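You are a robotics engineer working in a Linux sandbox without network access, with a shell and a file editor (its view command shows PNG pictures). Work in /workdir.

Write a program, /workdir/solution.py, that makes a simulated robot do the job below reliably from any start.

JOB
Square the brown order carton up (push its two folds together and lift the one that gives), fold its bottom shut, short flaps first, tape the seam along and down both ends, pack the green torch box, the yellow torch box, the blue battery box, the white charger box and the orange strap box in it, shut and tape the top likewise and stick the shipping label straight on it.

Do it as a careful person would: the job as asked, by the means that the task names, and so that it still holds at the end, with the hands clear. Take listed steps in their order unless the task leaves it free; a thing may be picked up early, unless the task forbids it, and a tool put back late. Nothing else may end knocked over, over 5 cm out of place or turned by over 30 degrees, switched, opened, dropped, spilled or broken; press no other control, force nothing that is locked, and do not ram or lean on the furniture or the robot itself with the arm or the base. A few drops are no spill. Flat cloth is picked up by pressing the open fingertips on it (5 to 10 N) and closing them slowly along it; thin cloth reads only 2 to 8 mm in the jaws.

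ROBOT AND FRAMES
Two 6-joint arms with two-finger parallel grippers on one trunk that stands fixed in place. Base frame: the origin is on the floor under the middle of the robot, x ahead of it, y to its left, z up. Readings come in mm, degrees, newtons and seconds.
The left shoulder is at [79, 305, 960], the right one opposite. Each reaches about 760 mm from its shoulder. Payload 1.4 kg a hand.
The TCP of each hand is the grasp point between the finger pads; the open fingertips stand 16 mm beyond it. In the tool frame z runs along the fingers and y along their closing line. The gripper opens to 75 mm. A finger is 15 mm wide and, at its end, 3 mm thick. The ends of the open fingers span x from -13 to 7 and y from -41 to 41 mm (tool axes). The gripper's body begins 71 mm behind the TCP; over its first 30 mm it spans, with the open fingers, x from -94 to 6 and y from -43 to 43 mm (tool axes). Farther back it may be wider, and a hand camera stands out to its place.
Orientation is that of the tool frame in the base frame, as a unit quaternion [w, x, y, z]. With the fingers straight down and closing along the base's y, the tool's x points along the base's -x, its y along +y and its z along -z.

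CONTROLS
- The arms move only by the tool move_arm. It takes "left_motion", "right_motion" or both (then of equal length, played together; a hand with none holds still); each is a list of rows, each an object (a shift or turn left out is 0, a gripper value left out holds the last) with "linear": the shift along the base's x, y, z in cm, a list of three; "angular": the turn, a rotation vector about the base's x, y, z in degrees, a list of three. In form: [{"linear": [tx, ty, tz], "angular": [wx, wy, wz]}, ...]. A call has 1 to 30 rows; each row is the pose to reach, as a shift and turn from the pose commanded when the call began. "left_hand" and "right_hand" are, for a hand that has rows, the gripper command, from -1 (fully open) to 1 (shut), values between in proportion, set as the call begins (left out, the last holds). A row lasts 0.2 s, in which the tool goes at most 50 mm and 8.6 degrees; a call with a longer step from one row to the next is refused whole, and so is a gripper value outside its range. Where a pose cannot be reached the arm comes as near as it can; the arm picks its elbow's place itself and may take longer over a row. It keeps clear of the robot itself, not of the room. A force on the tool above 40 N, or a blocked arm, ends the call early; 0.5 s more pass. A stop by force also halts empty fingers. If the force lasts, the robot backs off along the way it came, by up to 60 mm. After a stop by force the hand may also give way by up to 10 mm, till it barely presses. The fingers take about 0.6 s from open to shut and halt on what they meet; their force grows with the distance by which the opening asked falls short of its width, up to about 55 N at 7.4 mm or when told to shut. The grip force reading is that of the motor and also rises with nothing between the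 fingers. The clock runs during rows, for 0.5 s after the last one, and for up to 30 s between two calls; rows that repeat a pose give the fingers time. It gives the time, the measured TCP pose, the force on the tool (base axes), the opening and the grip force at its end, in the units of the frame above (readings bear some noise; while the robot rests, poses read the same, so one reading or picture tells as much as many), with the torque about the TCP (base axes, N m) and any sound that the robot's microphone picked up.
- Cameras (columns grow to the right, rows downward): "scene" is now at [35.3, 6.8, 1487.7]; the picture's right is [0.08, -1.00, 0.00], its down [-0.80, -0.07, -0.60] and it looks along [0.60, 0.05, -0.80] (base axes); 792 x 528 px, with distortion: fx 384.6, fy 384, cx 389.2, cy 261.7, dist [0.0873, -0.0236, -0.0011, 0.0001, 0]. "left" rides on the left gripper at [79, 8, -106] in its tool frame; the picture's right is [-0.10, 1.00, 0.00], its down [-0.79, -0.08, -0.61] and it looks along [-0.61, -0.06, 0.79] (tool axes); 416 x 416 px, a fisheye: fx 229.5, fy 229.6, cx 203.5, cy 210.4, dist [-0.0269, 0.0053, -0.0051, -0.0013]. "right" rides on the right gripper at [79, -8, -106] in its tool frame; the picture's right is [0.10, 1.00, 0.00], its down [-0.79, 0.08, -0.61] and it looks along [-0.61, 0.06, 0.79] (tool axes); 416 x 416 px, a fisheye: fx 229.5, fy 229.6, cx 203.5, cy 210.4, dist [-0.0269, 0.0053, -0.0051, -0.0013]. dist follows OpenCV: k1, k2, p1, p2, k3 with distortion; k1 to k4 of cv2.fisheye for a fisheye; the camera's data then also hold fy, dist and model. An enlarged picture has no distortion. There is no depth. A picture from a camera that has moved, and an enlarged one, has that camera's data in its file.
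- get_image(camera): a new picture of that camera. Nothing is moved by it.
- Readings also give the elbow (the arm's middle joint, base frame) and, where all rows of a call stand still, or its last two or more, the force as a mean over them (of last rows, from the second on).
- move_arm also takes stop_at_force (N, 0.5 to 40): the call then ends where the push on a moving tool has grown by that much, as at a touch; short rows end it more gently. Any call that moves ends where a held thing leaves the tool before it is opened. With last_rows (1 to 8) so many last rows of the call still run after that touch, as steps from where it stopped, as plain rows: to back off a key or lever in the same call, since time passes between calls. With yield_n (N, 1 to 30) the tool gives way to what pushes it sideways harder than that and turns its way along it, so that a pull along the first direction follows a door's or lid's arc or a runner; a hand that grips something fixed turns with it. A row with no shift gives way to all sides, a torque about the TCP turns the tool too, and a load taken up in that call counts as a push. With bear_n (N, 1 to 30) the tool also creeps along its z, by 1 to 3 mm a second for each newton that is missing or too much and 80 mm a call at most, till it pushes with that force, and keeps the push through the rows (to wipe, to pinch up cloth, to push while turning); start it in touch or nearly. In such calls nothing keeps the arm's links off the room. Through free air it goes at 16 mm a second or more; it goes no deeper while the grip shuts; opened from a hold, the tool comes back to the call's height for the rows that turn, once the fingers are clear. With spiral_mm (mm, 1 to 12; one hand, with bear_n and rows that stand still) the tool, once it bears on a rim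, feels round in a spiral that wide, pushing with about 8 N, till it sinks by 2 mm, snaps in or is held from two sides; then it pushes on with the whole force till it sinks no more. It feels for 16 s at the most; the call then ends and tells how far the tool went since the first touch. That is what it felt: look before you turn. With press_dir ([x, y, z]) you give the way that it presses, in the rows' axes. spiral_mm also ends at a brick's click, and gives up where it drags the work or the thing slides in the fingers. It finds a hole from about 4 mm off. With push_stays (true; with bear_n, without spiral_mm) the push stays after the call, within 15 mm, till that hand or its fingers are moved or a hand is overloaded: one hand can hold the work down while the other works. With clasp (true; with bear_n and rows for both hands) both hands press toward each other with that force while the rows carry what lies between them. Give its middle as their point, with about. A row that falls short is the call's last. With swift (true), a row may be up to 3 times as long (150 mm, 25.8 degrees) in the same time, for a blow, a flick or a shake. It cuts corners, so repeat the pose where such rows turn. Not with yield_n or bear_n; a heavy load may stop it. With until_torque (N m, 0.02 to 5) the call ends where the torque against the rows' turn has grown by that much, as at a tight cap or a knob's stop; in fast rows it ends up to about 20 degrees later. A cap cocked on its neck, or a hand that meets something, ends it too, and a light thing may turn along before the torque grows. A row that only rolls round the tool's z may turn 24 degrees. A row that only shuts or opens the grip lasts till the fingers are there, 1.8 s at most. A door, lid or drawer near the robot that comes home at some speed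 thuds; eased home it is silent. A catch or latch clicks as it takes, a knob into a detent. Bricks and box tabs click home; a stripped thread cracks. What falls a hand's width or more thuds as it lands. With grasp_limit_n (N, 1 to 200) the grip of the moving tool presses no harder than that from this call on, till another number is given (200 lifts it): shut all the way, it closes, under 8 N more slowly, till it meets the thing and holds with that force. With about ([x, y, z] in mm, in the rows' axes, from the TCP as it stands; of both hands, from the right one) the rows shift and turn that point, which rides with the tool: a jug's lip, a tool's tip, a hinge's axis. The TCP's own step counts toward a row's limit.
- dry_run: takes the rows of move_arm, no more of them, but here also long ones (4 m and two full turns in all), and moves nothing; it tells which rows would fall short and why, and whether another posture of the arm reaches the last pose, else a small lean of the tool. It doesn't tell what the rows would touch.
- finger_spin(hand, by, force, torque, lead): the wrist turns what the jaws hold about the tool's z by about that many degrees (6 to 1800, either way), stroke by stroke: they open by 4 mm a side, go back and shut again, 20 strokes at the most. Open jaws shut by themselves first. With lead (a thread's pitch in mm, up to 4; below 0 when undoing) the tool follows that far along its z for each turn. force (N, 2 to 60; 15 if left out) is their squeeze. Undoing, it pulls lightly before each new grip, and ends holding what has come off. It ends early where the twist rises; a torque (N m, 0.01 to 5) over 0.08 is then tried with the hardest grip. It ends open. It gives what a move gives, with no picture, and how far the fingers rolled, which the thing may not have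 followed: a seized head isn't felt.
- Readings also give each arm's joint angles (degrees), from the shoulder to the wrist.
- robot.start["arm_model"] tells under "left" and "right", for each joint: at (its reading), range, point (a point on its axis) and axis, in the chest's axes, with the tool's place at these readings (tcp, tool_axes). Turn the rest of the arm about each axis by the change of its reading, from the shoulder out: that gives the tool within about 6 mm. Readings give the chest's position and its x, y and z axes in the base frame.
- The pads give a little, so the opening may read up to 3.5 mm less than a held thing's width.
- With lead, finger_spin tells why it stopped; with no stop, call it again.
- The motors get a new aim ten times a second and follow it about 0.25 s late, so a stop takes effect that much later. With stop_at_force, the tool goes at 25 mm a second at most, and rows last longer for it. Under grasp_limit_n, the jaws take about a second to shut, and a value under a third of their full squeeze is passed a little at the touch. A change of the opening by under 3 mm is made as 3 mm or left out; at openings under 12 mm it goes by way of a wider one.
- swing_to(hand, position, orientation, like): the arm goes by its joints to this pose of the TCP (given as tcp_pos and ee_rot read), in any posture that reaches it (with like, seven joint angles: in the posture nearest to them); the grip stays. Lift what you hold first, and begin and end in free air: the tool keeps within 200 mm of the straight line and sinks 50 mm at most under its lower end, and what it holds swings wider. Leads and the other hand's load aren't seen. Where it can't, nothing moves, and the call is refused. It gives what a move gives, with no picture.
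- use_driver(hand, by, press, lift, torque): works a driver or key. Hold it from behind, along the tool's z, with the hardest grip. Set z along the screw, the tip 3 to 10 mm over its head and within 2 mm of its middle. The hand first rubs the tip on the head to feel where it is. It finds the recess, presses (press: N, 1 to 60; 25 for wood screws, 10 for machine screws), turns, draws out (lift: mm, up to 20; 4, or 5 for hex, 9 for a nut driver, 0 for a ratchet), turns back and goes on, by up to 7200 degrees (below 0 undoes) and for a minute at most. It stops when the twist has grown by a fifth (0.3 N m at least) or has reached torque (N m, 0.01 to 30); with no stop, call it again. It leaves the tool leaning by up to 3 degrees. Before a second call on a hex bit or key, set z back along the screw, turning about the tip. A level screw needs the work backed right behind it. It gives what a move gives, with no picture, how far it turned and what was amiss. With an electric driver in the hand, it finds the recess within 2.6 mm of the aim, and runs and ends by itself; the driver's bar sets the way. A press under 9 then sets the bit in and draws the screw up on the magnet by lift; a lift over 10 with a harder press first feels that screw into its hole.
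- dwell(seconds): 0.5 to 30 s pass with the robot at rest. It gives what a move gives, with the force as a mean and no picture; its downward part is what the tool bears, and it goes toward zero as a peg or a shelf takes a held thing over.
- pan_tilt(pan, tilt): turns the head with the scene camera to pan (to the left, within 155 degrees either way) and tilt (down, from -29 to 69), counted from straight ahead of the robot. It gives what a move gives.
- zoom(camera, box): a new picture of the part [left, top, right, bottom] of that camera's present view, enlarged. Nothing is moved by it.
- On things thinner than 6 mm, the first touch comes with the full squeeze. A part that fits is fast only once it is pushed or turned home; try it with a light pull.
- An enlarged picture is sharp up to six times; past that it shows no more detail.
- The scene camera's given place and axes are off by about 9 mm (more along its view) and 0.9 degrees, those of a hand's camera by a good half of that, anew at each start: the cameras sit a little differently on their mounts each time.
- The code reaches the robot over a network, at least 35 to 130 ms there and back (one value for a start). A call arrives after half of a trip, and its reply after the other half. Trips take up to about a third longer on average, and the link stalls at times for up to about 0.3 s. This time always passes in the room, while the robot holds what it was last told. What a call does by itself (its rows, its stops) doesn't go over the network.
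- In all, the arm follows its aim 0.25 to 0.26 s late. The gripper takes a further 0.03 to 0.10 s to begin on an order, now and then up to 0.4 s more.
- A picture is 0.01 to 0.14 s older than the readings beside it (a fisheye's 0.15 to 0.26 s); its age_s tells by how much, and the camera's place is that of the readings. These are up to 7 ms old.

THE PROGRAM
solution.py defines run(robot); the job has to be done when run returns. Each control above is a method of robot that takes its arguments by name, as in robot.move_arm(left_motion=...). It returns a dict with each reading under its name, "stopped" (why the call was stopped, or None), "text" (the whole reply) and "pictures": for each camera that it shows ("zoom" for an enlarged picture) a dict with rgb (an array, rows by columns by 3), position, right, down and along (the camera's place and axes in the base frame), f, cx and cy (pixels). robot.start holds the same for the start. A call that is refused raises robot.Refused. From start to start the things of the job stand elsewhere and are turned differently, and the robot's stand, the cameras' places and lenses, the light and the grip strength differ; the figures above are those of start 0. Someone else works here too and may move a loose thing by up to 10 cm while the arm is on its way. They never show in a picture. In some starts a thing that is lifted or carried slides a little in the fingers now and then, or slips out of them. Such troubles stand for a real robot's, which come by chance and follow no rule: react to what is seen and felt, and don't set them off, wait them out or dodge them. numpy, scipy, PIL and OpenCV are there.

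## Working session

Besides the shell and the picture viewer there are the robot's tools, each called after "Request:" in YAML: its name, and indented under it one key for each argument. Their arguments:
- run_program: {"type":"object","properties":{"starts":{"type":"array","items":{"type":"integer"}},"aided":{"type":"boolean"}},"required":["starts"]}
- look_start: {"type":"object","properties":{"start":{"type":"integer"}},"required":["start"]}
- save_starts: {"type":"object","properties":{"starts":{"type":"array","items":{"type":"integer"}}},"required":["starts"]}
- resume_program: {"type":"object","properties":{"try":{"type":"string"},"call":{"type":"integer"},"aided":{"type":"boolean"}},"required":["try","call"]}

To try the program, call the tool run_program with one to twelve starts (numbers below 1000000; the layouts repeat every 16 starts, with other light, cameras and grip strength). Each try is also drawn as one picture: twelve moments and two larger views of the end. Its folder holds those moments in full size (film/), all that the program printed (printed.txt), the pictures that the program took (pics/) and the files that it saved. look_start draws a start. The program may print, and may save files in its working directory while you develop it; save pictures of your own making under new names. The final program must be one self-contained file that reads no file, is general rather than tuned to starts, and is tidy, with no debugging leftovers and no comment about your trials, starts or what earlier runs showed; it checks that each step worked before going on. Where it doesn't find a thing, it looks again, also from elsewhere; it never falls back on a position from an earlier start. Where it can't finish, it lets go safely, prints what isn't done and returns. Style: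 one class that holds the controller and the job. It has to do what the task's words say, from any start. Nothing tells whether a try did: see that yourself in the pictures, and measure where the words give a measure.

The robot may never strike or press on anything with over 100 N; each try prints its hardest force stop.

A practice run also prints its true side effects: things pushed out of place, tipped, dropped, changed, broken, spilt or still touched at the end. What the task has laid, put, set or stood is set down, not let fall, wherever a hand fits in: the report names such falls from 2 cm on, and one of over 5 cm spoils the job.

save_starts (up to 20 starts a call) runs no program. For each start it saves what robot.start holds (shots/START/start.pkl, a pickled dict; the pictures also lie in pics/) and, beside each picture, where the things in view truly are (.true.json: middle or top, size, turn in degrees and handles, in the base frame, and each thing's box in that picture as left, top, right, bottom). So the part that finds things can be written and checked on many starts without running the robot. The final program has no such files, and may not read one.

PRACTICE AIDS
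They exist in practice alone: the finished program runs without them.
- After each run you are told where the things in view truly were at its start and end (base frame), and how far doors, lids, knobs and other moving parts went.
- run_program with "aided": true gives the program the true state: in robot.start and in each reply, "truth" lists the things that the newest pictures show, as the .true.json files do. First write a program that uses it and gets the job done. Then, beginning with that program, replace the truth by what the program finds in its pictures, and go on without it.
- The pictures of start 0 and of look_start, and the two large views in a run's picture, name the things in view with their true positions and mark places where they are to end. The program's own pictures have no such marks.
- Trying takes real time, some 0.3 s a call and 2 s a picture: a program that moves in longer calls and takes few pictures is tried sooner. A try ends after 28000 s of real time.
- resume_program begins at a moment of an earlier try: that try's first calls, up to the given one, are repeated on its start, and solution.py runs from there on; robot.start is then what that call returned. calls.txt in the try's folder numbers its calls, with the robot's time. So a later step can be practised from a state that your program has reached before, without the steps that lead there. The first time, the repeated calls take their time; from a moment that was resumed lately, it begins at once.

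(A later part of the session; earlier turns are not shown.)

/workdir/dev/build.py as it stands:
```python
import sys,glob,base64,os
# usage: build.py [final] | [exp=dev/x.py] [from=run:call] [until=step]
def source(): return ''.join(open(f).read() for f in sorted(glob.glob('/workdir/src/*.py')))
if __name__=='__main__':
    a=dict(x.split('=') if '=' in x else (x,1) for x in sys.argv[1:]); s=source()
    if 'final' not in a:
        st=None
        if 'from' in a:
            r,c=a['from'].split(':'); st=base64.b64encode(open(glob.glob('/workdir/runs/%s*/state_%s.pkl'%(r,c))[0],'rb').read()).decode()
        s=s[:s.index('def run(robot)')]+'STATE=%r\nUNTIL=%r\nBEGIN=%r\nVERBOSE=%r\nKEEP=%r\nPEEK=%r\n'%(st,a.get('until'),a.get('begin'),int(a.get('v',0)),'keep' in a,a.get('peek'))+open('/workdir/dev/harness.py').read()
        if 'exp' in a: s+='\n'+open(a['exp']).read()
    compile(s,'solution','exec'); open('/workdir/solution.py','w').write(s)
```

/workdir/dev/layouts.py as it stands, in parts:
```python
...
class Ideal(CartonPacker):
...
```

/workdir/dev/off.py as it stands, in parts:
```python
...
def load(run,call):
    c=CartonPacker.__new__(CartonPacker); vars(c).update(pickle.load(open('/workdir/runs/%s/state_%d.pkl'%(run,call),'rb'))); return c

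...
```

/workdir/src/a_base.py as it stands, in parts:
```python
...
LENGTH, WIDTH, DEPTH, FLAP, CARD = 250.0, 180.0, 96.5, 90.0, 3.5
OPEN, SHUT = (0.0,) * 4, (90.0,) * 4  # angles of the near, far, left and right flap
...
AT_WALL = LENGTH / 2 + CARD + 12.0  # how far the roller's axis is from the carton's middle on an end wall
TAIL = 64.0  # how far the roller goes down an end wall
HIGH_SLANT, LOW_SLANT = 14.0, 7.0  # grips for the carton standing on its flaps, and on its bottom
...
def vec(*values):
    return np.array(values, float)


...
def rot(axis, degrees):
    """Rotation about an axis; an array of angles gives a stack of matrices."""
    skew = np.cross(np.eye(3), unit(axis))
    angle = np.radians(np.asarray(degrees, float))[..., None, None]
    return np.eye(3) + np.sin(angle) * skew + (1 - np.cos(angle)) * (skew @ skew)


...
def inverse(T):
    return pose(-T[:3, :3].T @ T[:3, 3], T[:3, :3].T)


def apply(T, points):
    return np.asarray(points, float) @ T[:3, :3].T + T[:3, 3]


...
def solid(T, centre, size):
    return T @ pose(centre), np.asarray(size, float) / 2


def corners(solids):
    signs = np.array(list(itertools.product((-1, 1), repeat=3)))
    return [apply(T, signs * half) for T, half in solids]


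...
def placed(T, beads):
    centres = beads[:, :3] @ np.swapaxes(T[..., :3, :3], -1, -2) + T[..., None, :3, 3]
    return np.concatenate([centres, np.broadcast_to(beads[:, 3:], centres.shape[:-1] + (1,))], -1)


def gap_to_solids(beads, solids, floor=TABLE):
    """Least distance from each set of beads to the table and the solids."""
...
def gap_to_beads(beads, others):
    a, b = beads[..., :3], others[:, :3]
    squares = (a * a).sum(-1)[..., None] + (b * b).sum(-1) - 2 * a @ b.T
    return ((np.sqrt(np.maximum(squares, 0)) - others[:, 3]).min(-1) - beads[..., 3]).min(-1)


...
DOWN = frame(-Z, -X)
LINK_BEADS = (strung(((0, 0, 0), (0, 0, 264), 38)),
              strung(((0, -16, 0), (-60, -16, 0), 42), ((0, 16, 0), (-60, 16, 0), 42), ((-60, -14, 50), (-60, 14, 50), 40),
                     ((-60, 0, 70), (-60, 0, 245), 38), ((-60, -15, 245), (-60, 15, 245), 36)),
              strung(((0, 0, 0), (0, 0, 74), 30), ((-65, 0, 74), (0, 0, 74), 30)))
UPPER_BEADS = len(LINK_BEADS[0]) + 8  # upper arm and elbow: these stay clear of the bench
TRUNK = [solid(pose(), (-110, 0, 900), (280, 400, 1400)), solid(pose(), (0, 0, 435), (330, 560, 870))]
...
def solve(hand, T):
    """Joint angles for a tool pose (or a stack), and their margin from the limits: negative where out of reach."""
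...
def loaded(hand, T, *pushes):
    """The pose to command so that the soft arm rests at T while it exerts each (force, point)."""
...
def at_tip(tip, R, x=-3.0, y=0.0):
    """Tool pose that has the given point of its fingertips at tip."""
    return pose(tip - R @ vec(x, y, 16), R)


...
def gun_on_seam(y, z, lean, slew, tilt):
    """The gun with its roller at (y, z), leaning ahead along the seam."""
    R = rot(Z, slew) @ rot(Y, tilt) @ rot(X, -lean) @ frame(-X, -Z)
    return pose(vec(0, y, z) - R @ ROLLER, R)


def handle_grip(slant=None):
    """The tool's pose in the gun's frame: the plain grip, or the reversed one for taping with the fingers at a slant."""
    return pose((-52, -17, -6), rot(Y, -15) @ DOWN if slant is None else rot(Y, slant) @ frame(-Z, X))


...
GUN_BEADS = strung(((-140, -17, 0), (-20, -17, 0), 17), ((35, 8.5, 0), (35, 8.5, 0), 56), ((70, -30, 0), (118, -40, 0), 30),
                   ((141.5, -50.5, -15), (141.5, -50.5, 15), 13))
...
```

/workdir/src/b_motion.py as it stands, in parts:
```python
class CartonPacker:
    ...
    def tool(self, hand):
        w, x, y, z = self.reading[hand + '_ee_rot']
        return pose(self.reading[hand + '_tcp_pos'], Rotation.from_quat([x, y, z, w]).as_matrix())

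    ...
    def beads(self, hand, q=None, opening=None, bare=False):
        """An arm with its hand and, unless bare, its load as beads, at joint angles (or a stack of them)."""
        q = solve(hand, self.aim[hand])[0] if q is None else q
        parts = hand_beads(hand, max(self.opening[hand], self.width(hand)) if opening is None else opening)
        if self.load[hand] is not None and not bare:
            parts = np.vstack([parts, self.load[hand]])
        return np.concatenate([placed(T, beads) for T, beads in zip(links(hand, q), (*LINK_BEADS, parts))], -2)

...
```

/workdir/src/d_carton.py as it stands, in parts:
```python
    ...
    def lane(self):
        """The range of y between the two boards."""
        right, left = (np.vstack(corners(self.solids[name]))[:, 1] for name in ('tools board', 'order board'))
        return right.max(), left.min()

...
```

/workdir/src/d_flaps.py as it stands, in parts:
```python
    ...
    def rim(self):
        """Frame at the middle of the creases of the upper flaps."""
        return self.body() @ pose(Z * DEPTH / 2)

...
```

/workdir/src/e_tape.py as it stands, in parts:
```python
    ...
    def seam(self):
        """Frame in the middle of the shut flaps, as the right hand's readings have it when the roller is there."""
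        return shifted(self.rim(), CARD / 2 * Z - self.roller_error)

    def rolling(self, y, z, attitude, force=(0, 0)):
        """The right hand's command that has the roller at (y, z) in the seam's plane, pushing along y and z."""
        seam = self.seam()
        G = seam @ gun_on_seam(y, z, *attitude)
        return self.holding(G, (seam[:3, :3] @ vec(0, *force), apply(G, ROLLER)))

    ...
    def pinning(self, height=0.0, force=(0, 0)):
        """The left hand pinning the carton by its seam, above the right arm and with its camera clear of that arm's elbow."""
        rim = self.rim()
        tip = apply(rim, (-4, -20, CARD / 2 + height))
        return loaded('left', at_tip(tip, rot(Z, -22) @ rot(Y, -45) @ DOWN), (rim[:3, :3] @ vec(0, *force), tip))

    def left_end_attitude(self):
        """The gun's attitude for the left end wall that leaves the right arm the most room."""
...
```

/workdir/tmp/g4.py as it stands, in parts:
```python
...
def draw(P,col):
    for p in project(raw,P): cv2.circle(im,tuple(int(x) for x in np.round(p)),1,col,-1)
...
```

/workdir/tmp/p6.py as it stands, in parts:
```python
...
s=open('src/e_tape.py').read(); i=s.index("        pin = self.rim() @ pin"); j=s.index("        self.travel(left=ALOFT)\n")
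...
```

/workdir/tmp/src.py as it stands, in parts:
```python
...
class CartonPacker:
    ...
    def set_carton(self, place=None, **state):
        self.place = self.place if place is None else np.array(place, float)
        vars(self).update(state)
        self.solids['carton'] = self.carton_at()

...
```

```bash
cd /workdir && cat > dev/draw.py <<'EOF'
def draw3(items,solids=(),scale=0.62,out='tmp/s.png'):
    """items: (beads,colour). three orthographic views"""
    ims=[]
    for (i,j),(u0,v0),(su,sv) in (((1,0),(480,700),(-1,-1)),((1,2),(480,1400),(-1,-1)),((0,2),(-50,1400),(1,-1))):
        im=np.full((440,540,3),255,np.uint8); P=lambda p:(int(su*(p[i]-u0)*scale),int(sv*(p[j]-v0)*scale))
        for C in corners(solids): cv2.polylines(im,[cv2.convexHull(np.array([P(p) for p in C],np.int32))],True,(40,90,140))
        for B,col in items:
            for b in B: cv2.circle(im,P(b),int(b[3]*scale),col,1)
        ims.append(im)
    cv2.imwrite(out,np.hstack(ims))
def closest(A,B):
    d=np.linalg.norm(A[:,None,:3]-B[None,:,:3],axis=-1)-A[:,None,3]-B[None,:,3]; i,j=np.unravel_index(d.argmin(),d.shape); return round(float(d.min()),1),int(i),int(j),A[i].round(),B[j].round()
EOF
cat > tmp/a1.py <<'EOF'
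exec(open('dev/off.py').read()); exec(open('dev/draw.py').read())
c=load('136_start18',161)
print(c.place,c.roller_error,c.aim['right'][:3,3],c.tool('right')[:3,3],c.aim['left'][:3,3],c.tool('left')[:3,3])
att=c.left_end_attitude(); print(att)
print([len(x) for x in LINK_BEADS])
Lc=c.beads('left',solve('left',c.pinning(0,(3,-9)))[0],0); La=c.beads('left',solve('left',c.pinning(0))[0],0)
for st in ((110,12,(1,-6.5)),(128,12,(1,-3.5)),(141,0,(.5,-1.5)),(141,-10,(-.5,-.5)),(AT_WALL,-16,(-7,0)),(AT_WALL,-TAIL,(-7,-1.5)),(AT_WALL+3,-16,(0,0))):
    Rc=c.beads('right',solve('right',c.rolling(st[0],st[1],att,st[2]))[0],bare=True)
    Ra=c.beads('right',solve('right',c.seam()@gun_on_seam(st[0],st[1],*att)@c.gun_grip)[0],bare=True)
    print(st,'cmd',closest(Rc,Lc),'act',closest(Ra,La)[:3])
Rc=c.beads('right',solve('right',c.rolling(128,12,att,(1,-3.5)))[0])
draw3([(Rc,(0,0,255)),(Lc,(255,0,0)),(La,(0,160,0))],c.solids['carton'])
EOF
python3 tmp/a1.py
```

```text
[424.42  45.2    3.19] [ 17.22 -13.23   1.22] [ 352.6   298.1  1075.52] [ 354.6  294.  1082.7] [371.96  74.74 883.38] [412.9  27.9 944.1]
[53. 20. -2.]
[8, 16, 8]
(110, 12, (1, -6.5)) cmd (1.8, 28, 6, array([ 180.,  245., 1157.,   30.]), array([ 115.,  253., 1180.,   38.])) act (13.2, 28, 6)
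(128, 12, (1, -3.5)) cmd (-7.3, 28, 11, array([ 178.,  257., 1171.,   30.]), array([ 132.,  259., 1217.,   42.])) act (11.0, 28, 6)
(141, 0, (0.5, -1.5)) cmd (-5.3, 28, 11, array([ 178.,  266., 1169.,   30.]), array([ 132.,  259., 1217.,   42.])) act (11.8, 23, 4)
(141, -10, (-0.5, -0.5)) cmd (0.9, 28, 6, array([ 180.,  265., 1162.,   30.]), array([ 115.,  253., 1180.,   38.])) act (12.3, 23, 3)
(140.5, -16, (-7, 0)) cmd (19.3, 23, 4, array([ 169.,  207., 1076.,   36.]), array([ 102.,  264., 1107.,   38.])) act (13.3, 23, 3)
(140.5, -64.0, (-7, -1.5)) cmd (20.8, 43, 43, array([282., 178., 972.,  24.]), array([249., 125., 943.,  24.])) act (21.0, 28, 4)
(143.5, -16, (0, 0)) cmd (0.2, 28, 6, array([ 179.,  266., 1160.,   30.]), array([ 115.,  253., 1180.,   38.])) act (11.2, 23, 3)
```

View /workdir/tmp/s.png

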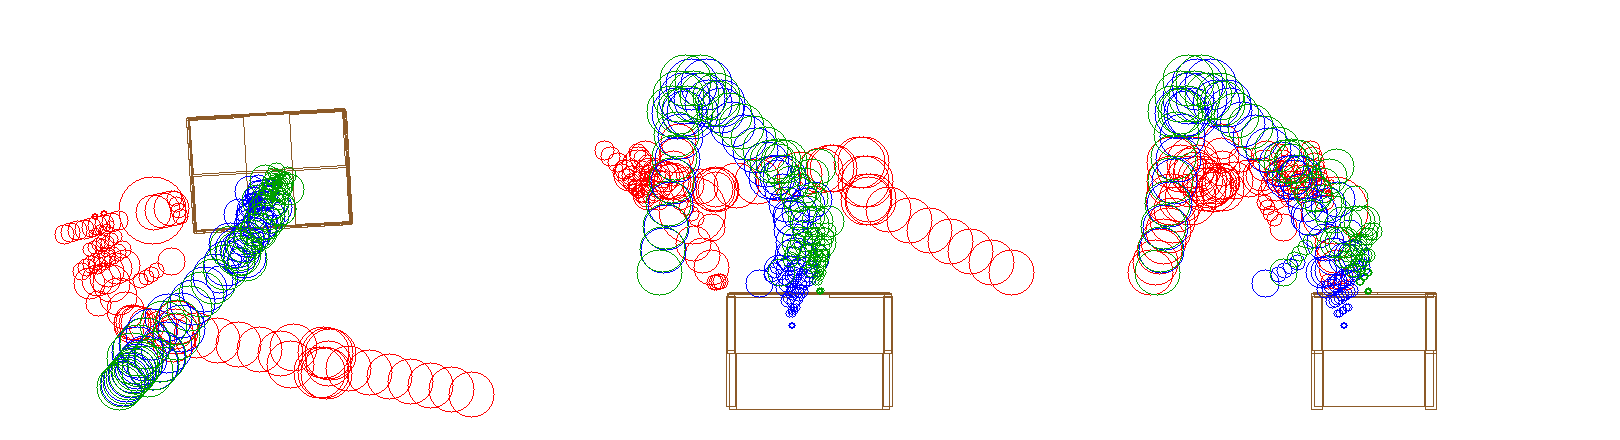

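```bash
cd /workdir && cat > tmp/a2.py <<'EOF'
exec(open('dev/layouts.py').read()); exec(open('dev/draw.py').read())
from scipy.optimize import differential_evolution
print([ (s,round(Ideal(s).lane()[0]+145)) for s in range(16)])
def setup(x,y,yaw,lower):
    c=Ideal(2); c.lying=False; c.shear=90.; c.lower=lower; c.upper=SHUT; c.set_carton((x,y,yaw))
    c.gun_grip=handle_grip(HIGH_SLANT if lower==OPEN else LOW_SLANT); c.roller_error=vec(14,0,-5); c.load['right']=placed(inverse(c.gun_grip),GUN_BEADS); c.opening['right']=23
    return c
ST=((110,12,(1,-6.5)),(128,12,(1,-3.5)),(141,0,(.5,-1.5)),(141,-10,(-.5,-.5)),(AT_WALL,-TAIL,(-7,-1.5)),(AT_WALL+3,-16,(0,0)))
def parts(c,p):
    att=p[:3]; px,py,slew,pitch,roll=p[3:8]; rim=c.rim(); seam=c.seam(); tip=apply(rim,(px,py,CARD/2))
    T=at_tip(tip,rot(Z,slew)@rot(Y,-pitch)@DOWN@rot(Z,roll)); C=loaded('left',T,(rim[:3,:3]@vec(0,3,-9),tip))
    ql,ml=solve('left',np.array([T,C])); L=c.beads('left',ql,0)
    qc,mc=solve('right',np.array([c.rolling(y,z,att,f) for y,z,f in ST])); qa,ma=solve('right',np.array([seam@gun_on_seam(y,z,*att)@c.gun_grip for y,z,f in ST]))
    Rc=c.beads('right',qc,bare=True); Ra=c.beads('right',qa); box=[solid(seam,(0,0,-100),(WIDTH,LENGTH,200))]
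    nb=Rc.shape[1]
    return dict(cmd=gap_to_beads(Rc,L[1]).min()-20,act=gap_to_beads(Ra,L[0]).min()-12,ik=3*min(ml.min(),mc.min(),ma.min()),
      rbox=2*gap_to_solids(Ra[:,UPPER_BEADS:nb],box).min(),ltop=2*gap_to_solids(L[0][L[0][:,3]>9],box),trunk=min(gap_to_solids(L[0][UPPER_BEADS:],TRUNK),gap_to_solids(Ra[:,UPPER_BEADS:],TRUNK).min()))
def best(args):
    c=setup(*args[0]); b=args[1]
    r=differential_evolution(lambda p:-min(parts(c,p).values()),b,maxiter=25,popsize=7,seed=1,tol=0.01,polish=False)
    return '%s %s %s'%(args[0][:3],r.x.round(),{k:round(v) for k,v in parts(c,r.x).items()})
if __name__=='__main__':
    from multiprocessing import Pool
    fixed=[(53,62),(0,25),(-4,3),(-4,-3.9),(-20,-19.9),(-22,-21.9),(45,45.1),(0,.1)]
    free=[(53,62),(0,25),(-4,3),(-60,60),(-90,40),(-70,20),(0,70),(-180,180)]
    jobs=[((x,y,w,OPEN),b) for x,y,w in ((425,45,3),(425,0,0),(455,45,3),(455,0,0),(440,45,-8),(440,45,12)) for b in (fixed,free)]
    for o in Pool(2).imap(best,jobs): print(o,flush=True)
EOF
time python3 tmp/a2.py
```

```text
[(0, -63), (1, -2), (2, 48), (3, -60), (4, -104), (5, -60), (6, -106), (7, -51), (8, -13), (9, -51), (10, 30), (11, -8), (12, -106), (13, -66), (14, -104), (15, -14)]
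(425, 45, 3) [ 59.  13.   1.  -4. -20. -22.  45.   0.] {'cmd': -1, 'act': 15, 'ik': -1, 'rbox': 44, 'ltop': 38, 'trunk': 77}
(425, 45, 3) [ 61.  16.  -0. -53. -21. -17.  40. -29.] {'cmd': 9, 'act': 21, 'ik': 15, 'rbox': 40, 'ltop': 39, 'trunk': 72}
(425, 0, 0) [ 62.   7.  -2.  -4. -20. -22.  45.   0.] {'cmd': 7, 'act': 26, 'ik': 6, 'rbox': 69, 'ltop': 38, 'trunk': 63}
(425, 0, 0) [ 60.   8.  -3. -47. -17. -26.  36. -50.] {'cmd': 15, 'act': 15, 'ik': 21, 'rbox': 61, 'ltop': 42, 'trunk': 61}
(455, 45, 3) [ 62.  17.  -0.  -4. -20. -22.  45.   0.] {'cmd': 3, 'act': 24, 'ik': 3, 'rbox': 40, 'ltop': 38, 'trunk': 74}
(455, 45, 3) [ 61.  17.  -2. -23.   8.  -4.  31. 146.] {'cmd': 8, 'act': 22, 'ik': 13, 'rbox': 35, 'ltop': 17, 'trunk': 67}
(455, 0, 0) [ 62.   9.  -4.  -4. -20. -22.  45.   0.] {'cmd': 7, 'act': 36, 'ik': 7, 'rbox': 62, 'ltop': 38, 'trunk': 63}
(455, 0, 0) [ 60.  11.  -2. -54.  -3.   3.  39. -19.] {'cmd': 11, 'act': 28, 'ik': 25, 'rbox': 53, 'ltop': 43, 'trunk': 74}
(440, 45, -8) [ 57.  25.  -3.  -4. -20. -22.  45.   0.] {'cmd': 2, 'act': 16, 'ik': 2, 'rbox': 2, 'ltop': 38, 'trunk': 77}
(440, 45, -8) [ 56.  25.  -3. -12.  -7. -12.  35. -32.] {'cmd': 2, 'act': 19, 'ik': 2, 'rbox': 2, 'ltop': 45, 'trunk': 80}
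(440, 45, 12) [ 61.   3.   1.  -4. -20. -22.  45.   0.] {'cmd': -12, 'act': 5, 'ik': -12, 'rbox': 81, 'ltop': 27, 'trunk': 73}
(440, 45, 12) [ 57.   5.  -0. -47.  -4. -16.  42.  -7.] {'cmd': 1, 'act': 15, 'ik': 21, 'rbox': 65, 'ltop': 40, 'trunk': 71}
real	1m10.546s
user	2m18.472s
sys	0m0.081s
```

```bash
cd /workdir; cat > tmp/a3.py <<'EOF'
src=open('tmp/a2.py').read().split("if __name__")[0].replace("print([ (s","#"); exec(src)
from multiprocessing import Pool
fixed=[(53,63),(0,25),(-4,3),(-8,-7.9),(-20,-19.9),(-22,-21.9),(45,45.1),(0,.1)]
free=[(53,63),(0,25),(-4,3),(-8,-7.9),(-90,20),(-50,20),(25,65),(-70,70)]
jobs=[((x,y,w,lo),b) for x,y,w,lo in ((425,45,3,OPEN),(405,-10,3,OPEN),(425,-30,0,OPEN),(455,45,3,SHUT),(455,0,0,SHUT)) for b in (fixed,free)]
for o in Pool(2).imap(best,jobs): print(o,flush=True)
EOF
time python3 tmp/a3.py
```

```text
(425, 45, 3) [ 58.  13.   1.  -8. -20. -22.  45.   0.] {'cmd': 1, 'act': 16, 'ik': 1, 'rbox': 43, 'ltop': 38, 'trunk': 77}
(425, 45, 3) [ 62.  16.   1.  -8.  -0.  -6.  47. -25.] {'cmd': 4, 'act': 18, 'ik': 9, 'rbox': 43, 'ltop': 32, 'trunk': 73}
(405, -10, 3) [ 61.   0.   0.  -8. -20. -22.  45.   0.] {'cmd': 0, 'act': 16, 'ik': 10, 'rbox': 89, 'ltop': 38, 'trunk': 73}
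(405, -10, 3) [ 62.   1.   0.  -8.  16. -16.  43. -30.] {'cmd': 9, 'act': 10, 'ik': 14, 'rbox': 88, 'ltop': 36, 'trunk': 72}
(425, -30, 0) [ 63.   1.  -4.  -8. -20. -22.  45.   0.] {'cmd': 11, 'act': 23, 'ik': 14, 'rbox': 90, 'ltop': 38, 'trunk': 53}
(425, -30, 0) [ 62.   0.  -4.  -8.  -1. -22.  44. -22.] {'cmd': 15, 'act': 28, 'ik': 16, 'rbox': 88, 'ltop': 36, 'trunk': 56}
(455, 45, 3) [ 54.  17.   2.  -8. -20. -22.  45.   0.] {'cmd': 6, 'act': 17, 'ik': 6, 'rbox': 54, 'ltop': 38, 'trunk': 27}
(455, 45, 3) [ 60.  20.   2.  -8.  -3.   3.  50. -17.] {'cmd': 6, 'act': 18, 'ik': 6, 'rbox': 55, 'ltop': 30, 'trunk': 18}
(455, 0, 0) [ 63.  14.   0.  -8. -20. -22.  45.   0.] {'cmd': 15, 'act': 27, 'ik': 15, 'rbox': 74, 'ltop': 38, 'trunk': 15}
(455, 0, 0) [62. 15.  1. -8. 11. -6. 42.  8.] {'cmd': 17, 'act': 31, 'ik': 17, 'rbox': 73, 'ltop': 40, 'trunk': 19}
real	1m2.031s
user	2m2.404s
sys	0m0.056s
```

```bash
cd /workdir && sed -n '/^#172 /,/^#199 /p' runs/136_start24/log.txt | grep -vE "ROLL \(|out of reach" | sed -E 's/<(_roll|succeeds):[0-9]+//; s/  +/ /g' | cut -c1-170; sed -n '/^#16[0-9] /p' runs/136_start16/log.txt | grep -vE "ROLL \(" | sed -E 's/<(_roll|succeeds):[0-9]+//; s/  +/ /g' | cut -c1-170
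```

```text
#172 ! roll:1502 ['heard: rip, rip, rip, rip']
#172 roll:1502 r p [ 429.2 -27.6 1131.9] lag [ -0.5 3.8 -16.4] F [-0.8 -1.3 0.6] w 21.9 q [ 54 6 126 -66 143 -20]
#173 tape_seam:1623 l p [412.8 112.4 990.4] lag [-0.7 1.1 3.7] F [ 0.5 -0.1 -0.1] w 65.9 q [ 14 18 87 62 42 -71]
#174 travel:819<tape_seam:1624 l p [ 354.6 436.9 1331.7] lag [ 0.6 0.8 -0.7] F [-0.2 -0.5 -1.9] w 0.0 q [-25 -10 54 60 90 0]
#175 zoom close_up:866<locate:919 (([321.0, -9.0, 879.0], -91.0, 90), 'kbf 90.2 ktf 5.7 kw 88.5 fbf 90.2 ftf 3.4 lbf 90 lw 91.5')
#175 see_carton [421.5 -10.8 0.1] 90.0 ('err', array([ 9. , -0.2, -0.8]), 1.1, 0)
#176 roll:1502 r p [ 391. 186.9 1078.9] lag [ 0.7 -2.9 -15.1] F [-0.2 -1.8 3.5] w 21.9 q [ 70 41 92 -63 134 -78]
#177 zoom close_up:866<sight_gun:1519 (([321.0, -9.0, 879.0], -91.0, 90), 'kbf 90.3 kw 88.5 fbf 90.2 lbf 90 ltf 0 lw 91.5 rbf 90')
#177 ROLL sight [ 13.5 6.1 -13.9] ('centre err', array([ 5.8, 3. , -4.4]), -74.0, -75, 96, 96)
#178 ! roll:1502 ['heard: rip, rip']
#178 roll:1502 r p [ 376.7 242.9 1083.9] lag [-2.6 2.7 -7.7] F [-0.5 -1.7 2.2] w 21.9 q [ 74 51 72 -52 139 -77]
#179 zoom close_up:866<locate:919 (([319.0, -9.0, 879.0], -91.0, 90), 'kbf 90.2 kw 88.5 fbf 90.2 lbf 90 ltf 0 lw 91.5 rbf 90')
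#179 see_carton [405. -9.1 2.6] 90.0 ('err', array([-5.4, 1.5, -0.8]), 3.6, 0)
#180 travel:819<tape_seam:1630 l p [390.6 -22.4 969.3] lag [-1.1 -1.8 -1.9] F [ 0.9 -1.3 0.5] w 0.0 q [ 49 14 99 25 109 20]
#181 tape_seam:1631 l p [394.3 -8.7 939.1] lag [-39.3 34.4 -58.7] F [ 0.1 -0.2 11. ] w 0.0 q [ 49 16 104 20 112 19]
#182 roll:1502 r p [ 355.6 259.2 1084. ] lag [-8.1 11.5 1.6] F [0.2 0.9 0.8] w 21.9 q [ 76 52 71 -52 138 -76]
#183 roll:1502 r p [ 353.8 260.9 1083.9] lag [-6.6 15.7 2. ] F [-0.2 -0.6 -1.4] w 21.9 q [ 76 52 71 -52 138 -74]
#184 roll:1502 r p [ 354.5 260.1 1080.1] lag [-7.6 22.5 6.2] F [ 0.1 -0.5 -1.7] w 21.9 q [ 76 52 71 -52 139 -72]
#185 roll:1502 r p [ 355.7 250.4 1061.1] lag [11.9 -8.2 3.7] F [-0.1 10.1 -3.6] w 21.9 q [ 76 51 76 -54 139 -71]
#186 roll:1502 r p [ 355.5 248.3 1010.7] lag [12.7 -5.7 -6. ] F [-0.2 6.8 -2.5] w 21.9 q [ 76 56 78 -63 140 -71]
#187 roll:1502 r p [ 353.2 256.2 1011.8] lag [-7.5 20.8 32.4] F [ 0.5 1.2 -5. ] w 21.9 q [ 76 56 77 -61 138 -71]
#188 roll:1502 r p [ 353.8 256.6 1050.5] lag [-8.4 18.8 34.1] F [ 0. 1.4 -5.1] w 21.9 q [ 76 52 75 -55 138 -71]
#189 roll:1502 r p [ 361.1 240.2 1053.4] lag [10.2 -4.1 7.9] F [-1. 6.3 -3.7] w 21.9 q [ 76 51 76 -54 142 -72]
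#190 roll:1502 r p [ 361.1 239.3 1004.5] lag [10.8 -3.2 -3.8] F [-0.5 7.3 -3.6] w 21.9 q [ 76 56 79 -62 142 -72]
#191 roll:1502 r p [ 356.6 251.4 1011.7] lag [-11. 25.8 32.7] F [ 0.3 1.3 -4.4] w 21.9 q [ 76 56 77 -60 139 -72]
#192 roll:1502 r p [ 356.8 252.4 1048.8] lag [-11.6 23.2 36. ] F [-0.5 0.4 -4.3] w 21.9 q [ 76 52 76 -54 139 -72]
#193 roll:1502 r p [ 362.5 240.4 1053. ] lag [ 12.7 -11.2 4.7] F [-0.7 7.2 -4.5] w 21.9 q [ 75 51 76 -54 141 -73]
#194 roll:1502 r p [ 362.7 240. 1003.3] lag [ 12.9 -10.9 -6.7] F [-0.8 6.3 -2.8] w 21.9 q [ 75 57 77 -61 142 -72]
#195 roll:1502 r p [ 355.3 249.6 1012. ] lag [-9.7 27.6 32.4] F [ 0.8 3.1 -5.1] w 21.9 q [ 76 56 78 -60 139 -72]
#196 roll:1502 r p [ 355.8 251.8 1049.4] lag [-10.6 23.8 35.4] F [ 0.4 0.3 -4.7] w 21.9 q [ 76 52 76 -54 139 -72]
#197 tape_seam:1633 l p [390.9 -22.3 963.3] lag [-1.4 -2. 4.2] F [ 0.2 1.1 -0.1] w 6.1 q [ 49 15 99 24 109 20]
#198 travel:819<tape_seam:1634 l p [ 355. 438.1 1330.5] lag [ 0.2 -0.5 0.4] F [ 0.3 -0.4 -0.4] w 6.1 q [-25 -10 56 60 90 0]
#199 ! roll:1502 ['heard: snap']
#160 zoom close_up:866<sight_gun:1519 (([334.0, -4.0, 879.0], -89.0, 90), 'kbf 90.2 kw 88 fbf 90.2 lbf 90 ltf 0.8 lw 92 rbf 90')
#160 ROLL sight [ 7. -12.3 5. ] ('centre err', array([ -0.1, -11.3, 9.6]), -75.0, -74, 90, 91)
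#161 ! roll:1502 ['heard: rip, rip']
#161 roll:1502 r p [ 376.3 271.8 1058.5] lag [-1.1 2.9 -4.9] F [-0.4 -2.6 2.5] w 21.9 q [ 74 54 68 -44 134 -70]
#162 zoom close_up:866<locate:919 (([333.0, -4.0, 879.0], -89.0, 90), 'kbf 90.2 kw 88 fbf 90.2 lbf 90 ltf 0.8 lw 92 rbf 90')
#162 see_carton [422.3 -1.3 1.6] 90.0 ('err', array([-2.2, 1.1, -0.8]), 0.6, 0)
#163 travel:819<tape_seam:1630 l p [403.8 -15. 971.7] lag [ 2.5 -1.3 -4.3] F [ 0.1 0. -0.1] w 0.0 q [ 47 15 99 24 107 18]
#164 tape_seam:1631 l p [412.9 -0.8 939.4] lag [-42.3 33.6 -60.2] F [ 0.1 0.1 10.3] w 0.0 q [ 46 17 103 19 110 17]
#165 roll:1502 r p [ 373. 301.4 1038. ] lag [-1. -3.1 29.6] F [-0.3 -0.2 -2.9] w 21.9 q [ 75 64 52 -39 137 -71]
#166 ! roll:1502 ['heard: rip']
#166 roll:1502 r p [ 374.7 298.5 1032.1] lag [ 20. -32.1 13.4] F [-1.1 3.5 -3.8] w 21.9 q [ 75 65 53 -40 137 -72]
#167 ! roll:1502 ['heard: rip']
#167 roll:1502 r p [372.3 300.2 977.4] lag [ 23. -33.1 6.8] F [-1.2 3.4 -4. ] w 21.9 q [ 75 70 54 -46 137 -72]
#168 roll:1502 r p [371.2 305.1 990.6] lag [-0.9 -0.3 35.9] F [ 0.7 0.4 -5.9] w 21.9 q [ 75 70 53 -45 136 -72]
#169 tape_seam:1633 l p [406.8 -15.1 966.2] lag [-0.4 -1.4 1.3] F [ 0. -0.4 -0.1] w 6.0 q [ 47 16 98 25 107 18]
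```

```bash
cd /workdir && cat src/c_sight.py
```

```text
    # ------------------------------------------------------------ seeing

    def unhidden(self, view, bare=False):
        """Per pixel: 0 where an arm or, unless bare, what it holds is in the way, else 1."""
        clear = np.ones(view['rgb'].shape[:2], np.float32)
        for hand in HANDS:
            beads = self.beads(hand, solve(hand, self.tool(hand))[0], self.width(hand), bare)
            depths = (beads[:, :3] - view['position']) @ view['along']
            beads, depths = beads[depths > 60], depths[depths > 60]
            for pixel, radius in zip(project(view, beads[:, :3]), view['f'] * (1.15 * beads[:, 3] + 11) / depths):
                cv2.circle(clear, tuple(int(value) for value in pixel.clip(-9000, 9000)), int(radius), 0, -1)
        return clear

    def overview(self):
        """The head's whole view, with its colours worked out and what lies beyond the table masked."""
        view = remounted(self.call('get_image', camera='scene')['pictures']['scene'], self.mount)
        if self.tint is None:
            self.tint = table_tint(view)
        values, unhidden = chroma(view), self.unhidden(view)
        light = table_light(values, self.tint, unhidden)
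        self.head = dict(view, size=view['rgb'].shape[1::-1], rgb=None, lights=np.dstack([values[..., 2], light]))
        tiles = corners(solid(pose(), (x, y, TABLE), (130, 200, 0)) for x in range(215, 1020, 130) for y in range(-700, 701, 200))
        return dict(view, tones=tones(values, self.tint, light), unhidden=unhidden * (outline(view, tiles) > 0), print=3)

    def close_up(self, point, radius, bare=False):
        """An enlarged view from the head of what lies within radius of a point, matched to the overview's exposure."""
        size = np.array(self.head['size'])
        half = radius * self.head['f'] / np.dot(point - self.head['position'], self.head['along'])
        half = np.clip(half, size[1] / 12, size[1] / 2) * size / size[1]
        middle = np.clip(project(self.head, point), half, size - half)
        left, top, right, bottom = box = [int(value) for value in (*(middle - half), *(middle + half))]
        view = halved(remounted(self.call('zoom', camera='scene', box=box)['pictures']['zoom'], self.mount))
        values, unhidden = chroma(view), self.unhidden(view, bare)
        before, light = np.moveaxis(cv2.resize(self.head['lights'][top:bottom, left:right], unhidden.shape[::-1]), -1, 0)
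        exposure = np.median((values[..., 2] - before)[unhidden >= unhidden.max()])
        strokes = 3 if view['f'] < 600 else 5  # pixels across printed strokes
        return dict(view, tones=tones(values, self.tint, light + exposure), unhidden=unhidden, print=strokes)

    def calibrate(self):
        views = []
        for pan, tilt in ((-45, 66), (-30, 35), (30, 35), (45, 66), (0, 68), (0, 53)):
            self.call('pan_tilt', pan=pan, tilt=tilt)
            views.append(self.call('get_image', camera='scene')['pictures']['scene'])
        self.mount = mounting_error(views)

    def search(self, view, scores, model, height, yaws, joined=5):
        """The places (x, y, yaw) at which a model fits patches of its colour, the best first."""
        def cover(place):
            return covered(view, scores, model(*place))

        def fit(place):
            return agreement(view, scores, model(*place))

        def centred(point, yaw):
            moments = cv2.moments(outline(view, sum(model(*point[:2], yaw)[::2], [])) * view['unhidden'])
            middle = on_plane(view, vec(moments['m10'], moments['m01']) / (moments['m00'] + 1), height)
            return vec(*(2 * point - middle)[:2], yaw)

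        points = patches(view, scores[0], height, joined)
        behind, beside, _ = apply(inverse(self.poses['card']), points).T
        groups = [sorted((centred(point, yaw) for yaw in yaws), key=cover)[-4:] for point in points[(behind < 0) | (abs(beside) > 260)]]
        found = [max((fitted(view, scores, model, trial, (12, 12, 8), rounds=1) for trial in group), key=cover)
                 for group in sorted(groups, key=lambda group: fit(group[-1]))[-5:]]
        return sorted((place for place in found if fit(place) > 0), key=fit, reverse=True)

    def locate(self, name, scoring, model, height, radius, yaws, guess=None, joined=5, good=0.6, around=None):
        """A thing's place (x, y, yaw) and a view of it. It is sought at guess, around a point, all over, then with the head turned."""
        def guesses():
            if guess is not None:
                yield guess
            for point in (guess, around):
                if point is not None:
                    view = self.close_up(vec(*point[:2], height), radius + 170)
                    yield from self.search(view, scoring(view), model, height, yaws, joined)[:2]
            for pan in (0, 30, -30):
                if pan:
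                    self.call('pan_tilt', pan=pan, tilt=50)
                view = self.overview()
                if pan:
                    self.call('pan_tilt', pan=0, tilt=53)
                    self.overview()
                yield from self.search(view, scoring(view), model, height, yaws, joined)[:3]

        for trial in guesses():
            near = self.close_up(vec(*trial[:2], height), radius)
            scores = scoring(near)
            if trial is guess and in_sight(near, model(*guess)) < 0.25 and covered(near, scores[:1], model(*guess)) > -20:
                return guess, near
            turns = (0, 180) if len(scores) > 1 else (0,)
            place = max((fitted(near, scores, model, trial + (0, 0, turn), (8, 8, 4)) for turn in turns),
                        key=lambda place: covered(near, scores, model(*place)))
            if agreement(near, scores, model(*place)) > good:
                return place, near
        raise RuntimeError(f'the {name} is not to be seen')

    def known_place(self, name):
        return vec(*self.poses[name][:2, 3], heading(self.poses[name])) if name in self.poses else None

    def body(self, place=None, shear=None):
        """Frame at the middle of the carton's walls, with z toward its upper (or near) end."""
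        place = self.place if place is None else place
        if self.lying:
            rise = CARD + WIDTH / 2 * np.sin(np.radians(self.shear if shear is None else shear))
            return level(*place, TABLE + rise) @ pose(R=rot(Y, -90))
        return level(*place, TABLE + DEPTH / 2 + (FLAP if self.lower == OPEN else CARD / 2))

    def carton_at(self, place=None, shear=None, upper=None):
        return carton_solids(self.body(place, shear), self.shear if shear is None else shear,
                             self.upper if upper is None else upper, self.lower)

    def set_carton(self, place=None, **state):
        self.place = self.place if place is None else np.array(place, float)
        vars(self).update(state)
        self.solids['carton'] = self.carton_at()

    def see_carton(self, with_shear=False):
        """The carton's place, and the angle between its walls as long as that can change."""
        def model(x, y, yaw, shear=self.shear):
            return [corners(self.carton_at((x, y, yaw), shear))]

        def scoring(view):
            flaps = [solid(self.rim(), (15, 0, 55), (WIDTH + 50, LENGTH + 50, 110))] if self.upper == HALF_SHUT else []
            contents = [solid(self.rim(), (0, 0, -35), (WIDTH, LENGTH - 40, 0))] if self.packed else []
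            if self.packed and self.upper == SHUT:
                contents = [solid(self.label_place(), (0, 0, 0), (LABEL_SIZE[0] + 50, LABEL_SIZE[1] + 40, 0))]
            score = likeness(view, 'brown') * (outline(view, corners(flaps)) == 0)
            score = np.where(outline(view, corners(self.solids['card'])) > 0, score.clip(-1, 0), score)
            return [np.where(outline(view, corners(contents)) > 0, score.clip(0), score)]

        (x, y, yaw), view = self.locate('carton', scoring, model, self.body((0, 0, 0))[2, 3], 260, range(-45, 46, 15), self.place,
                                        good=0.3 if self.upper == HALF_SHUT else 0.55)
        place = vec(x, y, wrap(yaw, 180))
        if with_shear or self.shear > 45 and self.lower == OPEN and self.upper in (OPEN, SPLAYED):
            *place, self.shear = fitted(view, scoring(view), model, vec(*place, self.shear), (5, 5, 2, 4))
        self.set_carton(place)
        return view

    def see_tube(self):
        """The lying carton's place and the angle between its walls."""
        view = self.close_up(vec(*self.place[:2], TABLE + 70), 290)
        scores = [likeness(view, 'brown')]

        def model(x, y, yaw, shear):
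            return [corners(self.carton_at((x, y, yaw), np.clip(shear, 2, 135)))]

        x, y, _ = next(iter(patches(view, scores[0], TABLE + 70, 5)), (*self.place[:2], 0))
        found = [fitted(view, scores, model, vec(x, y, self.place[2], shear), (12, 12, 5, 12)) for shear in (5, 50, 90)]
        best = max(found, key=lambda parameters: agreement(view, scores, model(*parameters)))
        self.set_carton(best[:3], shear=float(np.clip(best[3], 2, 135)))
        if agreement(view, scores, model(*best)) < 0.6:
            self.see_carton()

    def see_gun(self):
        place, _ = self.locate('tape gun', coloured('red'), lambda *place: [gun_red_parts(level(*place, GUN_HEIGHT))], GUN_HEIGHT + 20,
                            190, range(0, 360, 15), self.known_place('gun'), joined=25)
        self.set_gun(level(*place, GUN_HEIGHT))

    def set_gun(self, G):
        self.poses['gun'], self.solids['gun'] = G, gun_solids(G)

    def see_label(self):
        def model(*place):
            return [label_parts(level(*place, LABEL_HEIGHT), FLAT)]

        (x, y, yaw), _ = self.locate('label', coloured('white'), model, LABEL_HEIGHT, 110, range(-45, 46, 15), self.known_place('label'))
        label = self.poses['label'] = level(x, y, wrap(yaw, 180), LABEL_HEIGHT)
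        self.solids['feeder'] = [solid(label, (26, 0, -38), (114, 116, 76)), solid(label, (0, 0, 0), (*LABEL_SIZE, 2))]

    def resting(self, colour, x, y, yaw):
        """The pose of a box at a place on its board, or beside it."""
        outside = max((max(np.abs(apply(inverse(T), (x, y, 0))[:2]) - half[:2]) for T, half in self.solids.get('order board', [])), default=-99)
        return level(x, y, yaw, np.interp(outside, (-10, 20), (BOARD_TOP, TABLE)) + GOODS[colour][2] / 2)

    def box_model(self, colour):
        return lambda *place: box_layers(self.resting(colour, *place), np.array(GOODS[colour]), self.head['position'])

    def box_scoring(self, colour):
        """Scores a view for a box, leaving out what the boxes in front of it hide."""
        def distance(name):
            return np.linalg.norm((self.poses[name][:3, 3] - self.head['position'])[:2]) if name in self.poses else np.inf

        in_front = corners(self.solids[name][0] for name in GOODS if name in self.solids and distance(name) < distance(colour) - 30)
        return lambda view: box_scores(dict(view, unhidden=view['unhidden'] * (outline(view, in_front) == 0)), colour)

    def see_box(self, colour):
        length, _, height = GOODS[colour]
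        others = [self.poses[name][:3, 3] for name in GOODS if name in self.solids]
        place, view = self.locate(colour + ' box', self.box_scoring(colour), self.box_model(colour), BOARD_TOP + height / 2, length / 2 + 50,
                                  range(0, 360, 20), self.known_place(colour), good=0.45, around=np.mean(others, 0) if others else None)
        self.set_box(colour, self.resting(colour, *place))
        return view

    def box_has_moved(self, colour, before):
        """Whether a box, of which the hand may now hide a part, fits its known place worse than in an earlier view."""
        layers = self.box_model(colour)(*self.known_place(colour))
        now = self.close_up(self.poses[colour][:3, 3], GOODS[colour][0] / 2 + 50)
        fits = [agreement(view, [score * now['unhidden'] for score in self.box_scoring(colour)(view)], layers) for view in (before, now)]
        return fits[1] < fits[0] - 0.25

    def set_box(self, colour, B):
        self.poses[colour], self.solids[colour] = B, [solid(B, (0, 0, 0), GOODS[colour])]

    def see_card(self):
        def model(*place):
            return [corners([sign_solid(level(*place))])]

        view = self.overview()
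        white = [cv2.morphologyEx(likeness(view, 'white'), cv2.MORPH_CLOSE, np.ones((25, 25))) * view['unhidden']]
        trial = max((vec(x, y, 0) for x in range(500, 900, 40) for y in range(-200, 350, 50)), key=lambda place: covered(view, white, model(*place)))
        self.poses['card'] = level(*fitted(view, white, model, trial, (20, 20, 4)))
        self.solids['card'] = [sign_solid(self.poses['card'])]

    def see_scale(self):
        """Correct the head camera's place along its view by the known size of the flat carton."""
        def model(x, y, yaw, nearer):
            return [[part - nearer * view['along'] * (0, 0, 1) for part in corners(self.carton_at((x, y, yaw)))]]

        view = self.see_carton()
        nearer = fitted(view, [likeness(view, 'brown')], model, vec(*self.place, -OUTLINE_GAIN), (3, 3, 1, 8))[3]
        self.mount[2] += np.clip(nearer + OUTLINE_GAIN, -20, 20)
        self.overview()
        self.see_carton()

    def see_boards(self):
        """The two boards, each of which lies under some of the things."""
        goods = np.mean([self.poses[colour][:2, 3] for colour in GOODS], 0)
        tools = (self.poses['label'][:2, 3] + 2 * self.poses['gun'][:2, 3]) / 3
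        for name, size, middle, yaw in (('order board', (210, 320, 8), goods, heading(self.poses['green'])),
                                        ('tools board', (340, 270, 8), tools, heading(self.poses['label']))):
            def model(*place, size=size):
                return [corners([solid(level(*place), (0, 0, 4), size)])]

            near = self.close_up(vec(*middle, TABLE), 260)
            self.poses[name] = level(*fitted(near, [likeness(near, 'slate')], model, vec(*middle, yaw), (25, 25, 4)))
            self.solids[name] = [solid(self.poses[name], (0, 0, 4), size)]

    def survey(self):
        self.travel(PARKED, PARKED, grip={'left': 0, 'right': 0})
        self.calibrate()
        self.see_card()
        self.see_scale()
        self.see_gun()
        self.see_label()
        for colour in GOODS:
            self.see_box(colour)
        self.see_boards()
```

```bash
cd /workdir && for r in 136_start24 136_start18 136_start16 136_start31; do echo $r; sed -n '/STEP 4/,$p' runs/$r/log.txt | grep -E "see_carton|STEP" | sed -E "s/see_carton//; s/\('err', array\(//; s/  +/ /g; s/[][(),]//g" | cut -c1-70 | tail -14 | paste - - ; done
```

```text
136_start24
#148 422. -13. -0.2 89.2  0.5 -5.  0.2 0.5 91.5	#150 421.8 -13.1 -0.1 89.2  0.8 -5.1 0.2 0.3 91.5
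#152 422. -12.9 -0.9 89.2  2.  -4.9 0.2 -0.4 91.5	#155 421.3 -10.2 -0.1 90.0  7.3 -2.2 -0.8 0.4 91.5
#155 STEP 5 tape the bottom t=283	#165 420.6 -10.2 0.  90.0  7.1 0.4 -0.8 1.0 0
#175 421.5 -10.8 0.1 90.0  9.  -0.2 -0.8 1.1 0	#179 405. -9.1 2.6 90.0 -5.4 1.5 -0.8 3.6 0
#207 416. -31.3 1.4 90.0  5.6 0.1 -0.8 0.4 0	#212 STEP 5 tape the bottom t=421
#214 416.2 -31.3 1.3 90.0  5.7 -2.8 -0.8 0.1 91.5	#225 416.2 -31.7 1.3 90.0  5.7 -0.3 -0.8 0.3 0
#235 417. -31.3 2.  90.0  6.5 -3.3 -0.8 0.9 91.5	#239 405.6 -30. 4.2 90.0 -4.9 0.4 -0.8 3.2 0
136_start18
#113 431.5 41.6 3.1 89.8 -1.  -3.9 -2.8 0.2 91.7	#115 431.7 41.2 3.2 89.8 -0.8 -4.3 -2.8 0.2 91.7
#117 431.6 41.4 3.1 89.8 -0.4 -4.1 -2.8 -0.0 91.7	#119 431.6 41.7 3.1 89.8 -0.4 -3.8 -2.8 -0.0 91.7
#121 431.7 41.1 3.2 89.8 -0.8 -4.4 -2.8 0.3 91.6	#123 434.2 41.5 3.  89.8 -0.3 -4.  -0.8 0.0 91.6
#128 436. 43.2 3.  89.8  0.5 -3.3 0.2 0.0 91.0	#130 435.7 43.5 3.1 89.8  1.2 -3.  1.2 0.1 90.9
#132 435.7 43.5 3.1 89.8  1.2 -3.  1.2 0.1 90.9	#135 434.5 45.1 3.  90.0  2.5 -1.4 1.2 -0.2 90.9
#135 STEP 5 tape the bottom t=240	#145 434.6 45.7 3.2 90.0  3.3 0.9 -0.8 0.2 0
#155 434.6 45.7 3.2 90.0  6.1 -0.8 0.2 0.2 90.9	#159 424.4 45.2 3.2 90.0  0.  1.4 -0.8 0.2 0
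136_start16
#118 426.6 -6.1 1.4 89.7 -1.9 -6.1 -0.8 -0.2 92.0	#120 426.6 -5.2 1.4 89.7 -1.9 -4.7 -0.8 -0.2 92.0
#122 426.7 -5.4 1.3 89.7 -1.8 -4.9 -0.8 -0.2 92.0	#124 426.7 -5.4 1.3 89.7 -2.3 -4.9 -0.8 -0.0 92.0
#126 427.9 -4.9 1.8 89.7 -2.1 -4.4 -0.8 0.5 92.0	#131 431.6 -4.4 0.3 89.7 -0.4 -4.4 -0.8 -0.6 92.0
#133 432.7 -4.5 0.3 89.7  0.7 -4.5 -0.8 -0.6 92.0	#135 431.9 -5.3 0.3 89.7  0.9 -5.3 -0.8 -0.6 92.0
#138 431. -2.5 0.7 90.0  2.  -2.5 -0.8 -0.2 92.0	#138 STEP 5 tape the bottom t=246
#148 430.5 -1.9 1.3 90.0  2.  0.5 -0.8 0.3 0	#158 432.3 -1.7 2.5 90.0  6.3 -1.7 -0.8 1.6 92.0
#162 422.3 -1.3 1.6 90.0 -2.2 1.1 -0.8 0.6 0	#179 425.3 -1.3 2.5 90.0  1.8 2.1 -0.8 1.5 0
136_start31
#174 422.7 11. -7.2 89.9 -3.3 1.  1.2 -0.4 89.1	#176 422.7 10.8 -7.4 89.9 -3.3 0.8 1.2 -0.6 89.1
#178 422.5 10.1 -7.3 89.9 -3.5 0.1 1.2 -0.6 89.1	#180 422.5 10. -7.5 89.9 -4.  0.5 1.2 -0.5 89.1
#182 423.4 10.1 -7.1 89.9 -3.6 1.1 1.2 -0.3 89.1	#187 425. 9.4 -7.6 89.9 -2.  -0.1 1.2 -0.7 89.1
#189 425.1 9.8 -7.1 89.9 -1.9 0.3 1.2 -0.3 89.1	#191 425.1 9.9 -7.2 89.9 -1.9 0.4 1.2 -0.4 89.1
#194 424.7 10. -7.1 90.0 -2.3 0.5 1.2 -0.3 89.1	#194 STEP 5 tape the bottom t=365
#205 424.5 10.1 -7.2 90.0 -2.4 -0.7 -0.8 -0.2 0	#216 424.5 10.1 -7.2 90.0 2.5 0.1 0.2 -0.4 89.1
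#223 416. 9.3 -6.3 90.0 -2.8 -2.5 -0.8 0.7 0	#248 419.9 11.1 -7.4 90.0  1.1 -1.8 -0.8 -0.4 0
```

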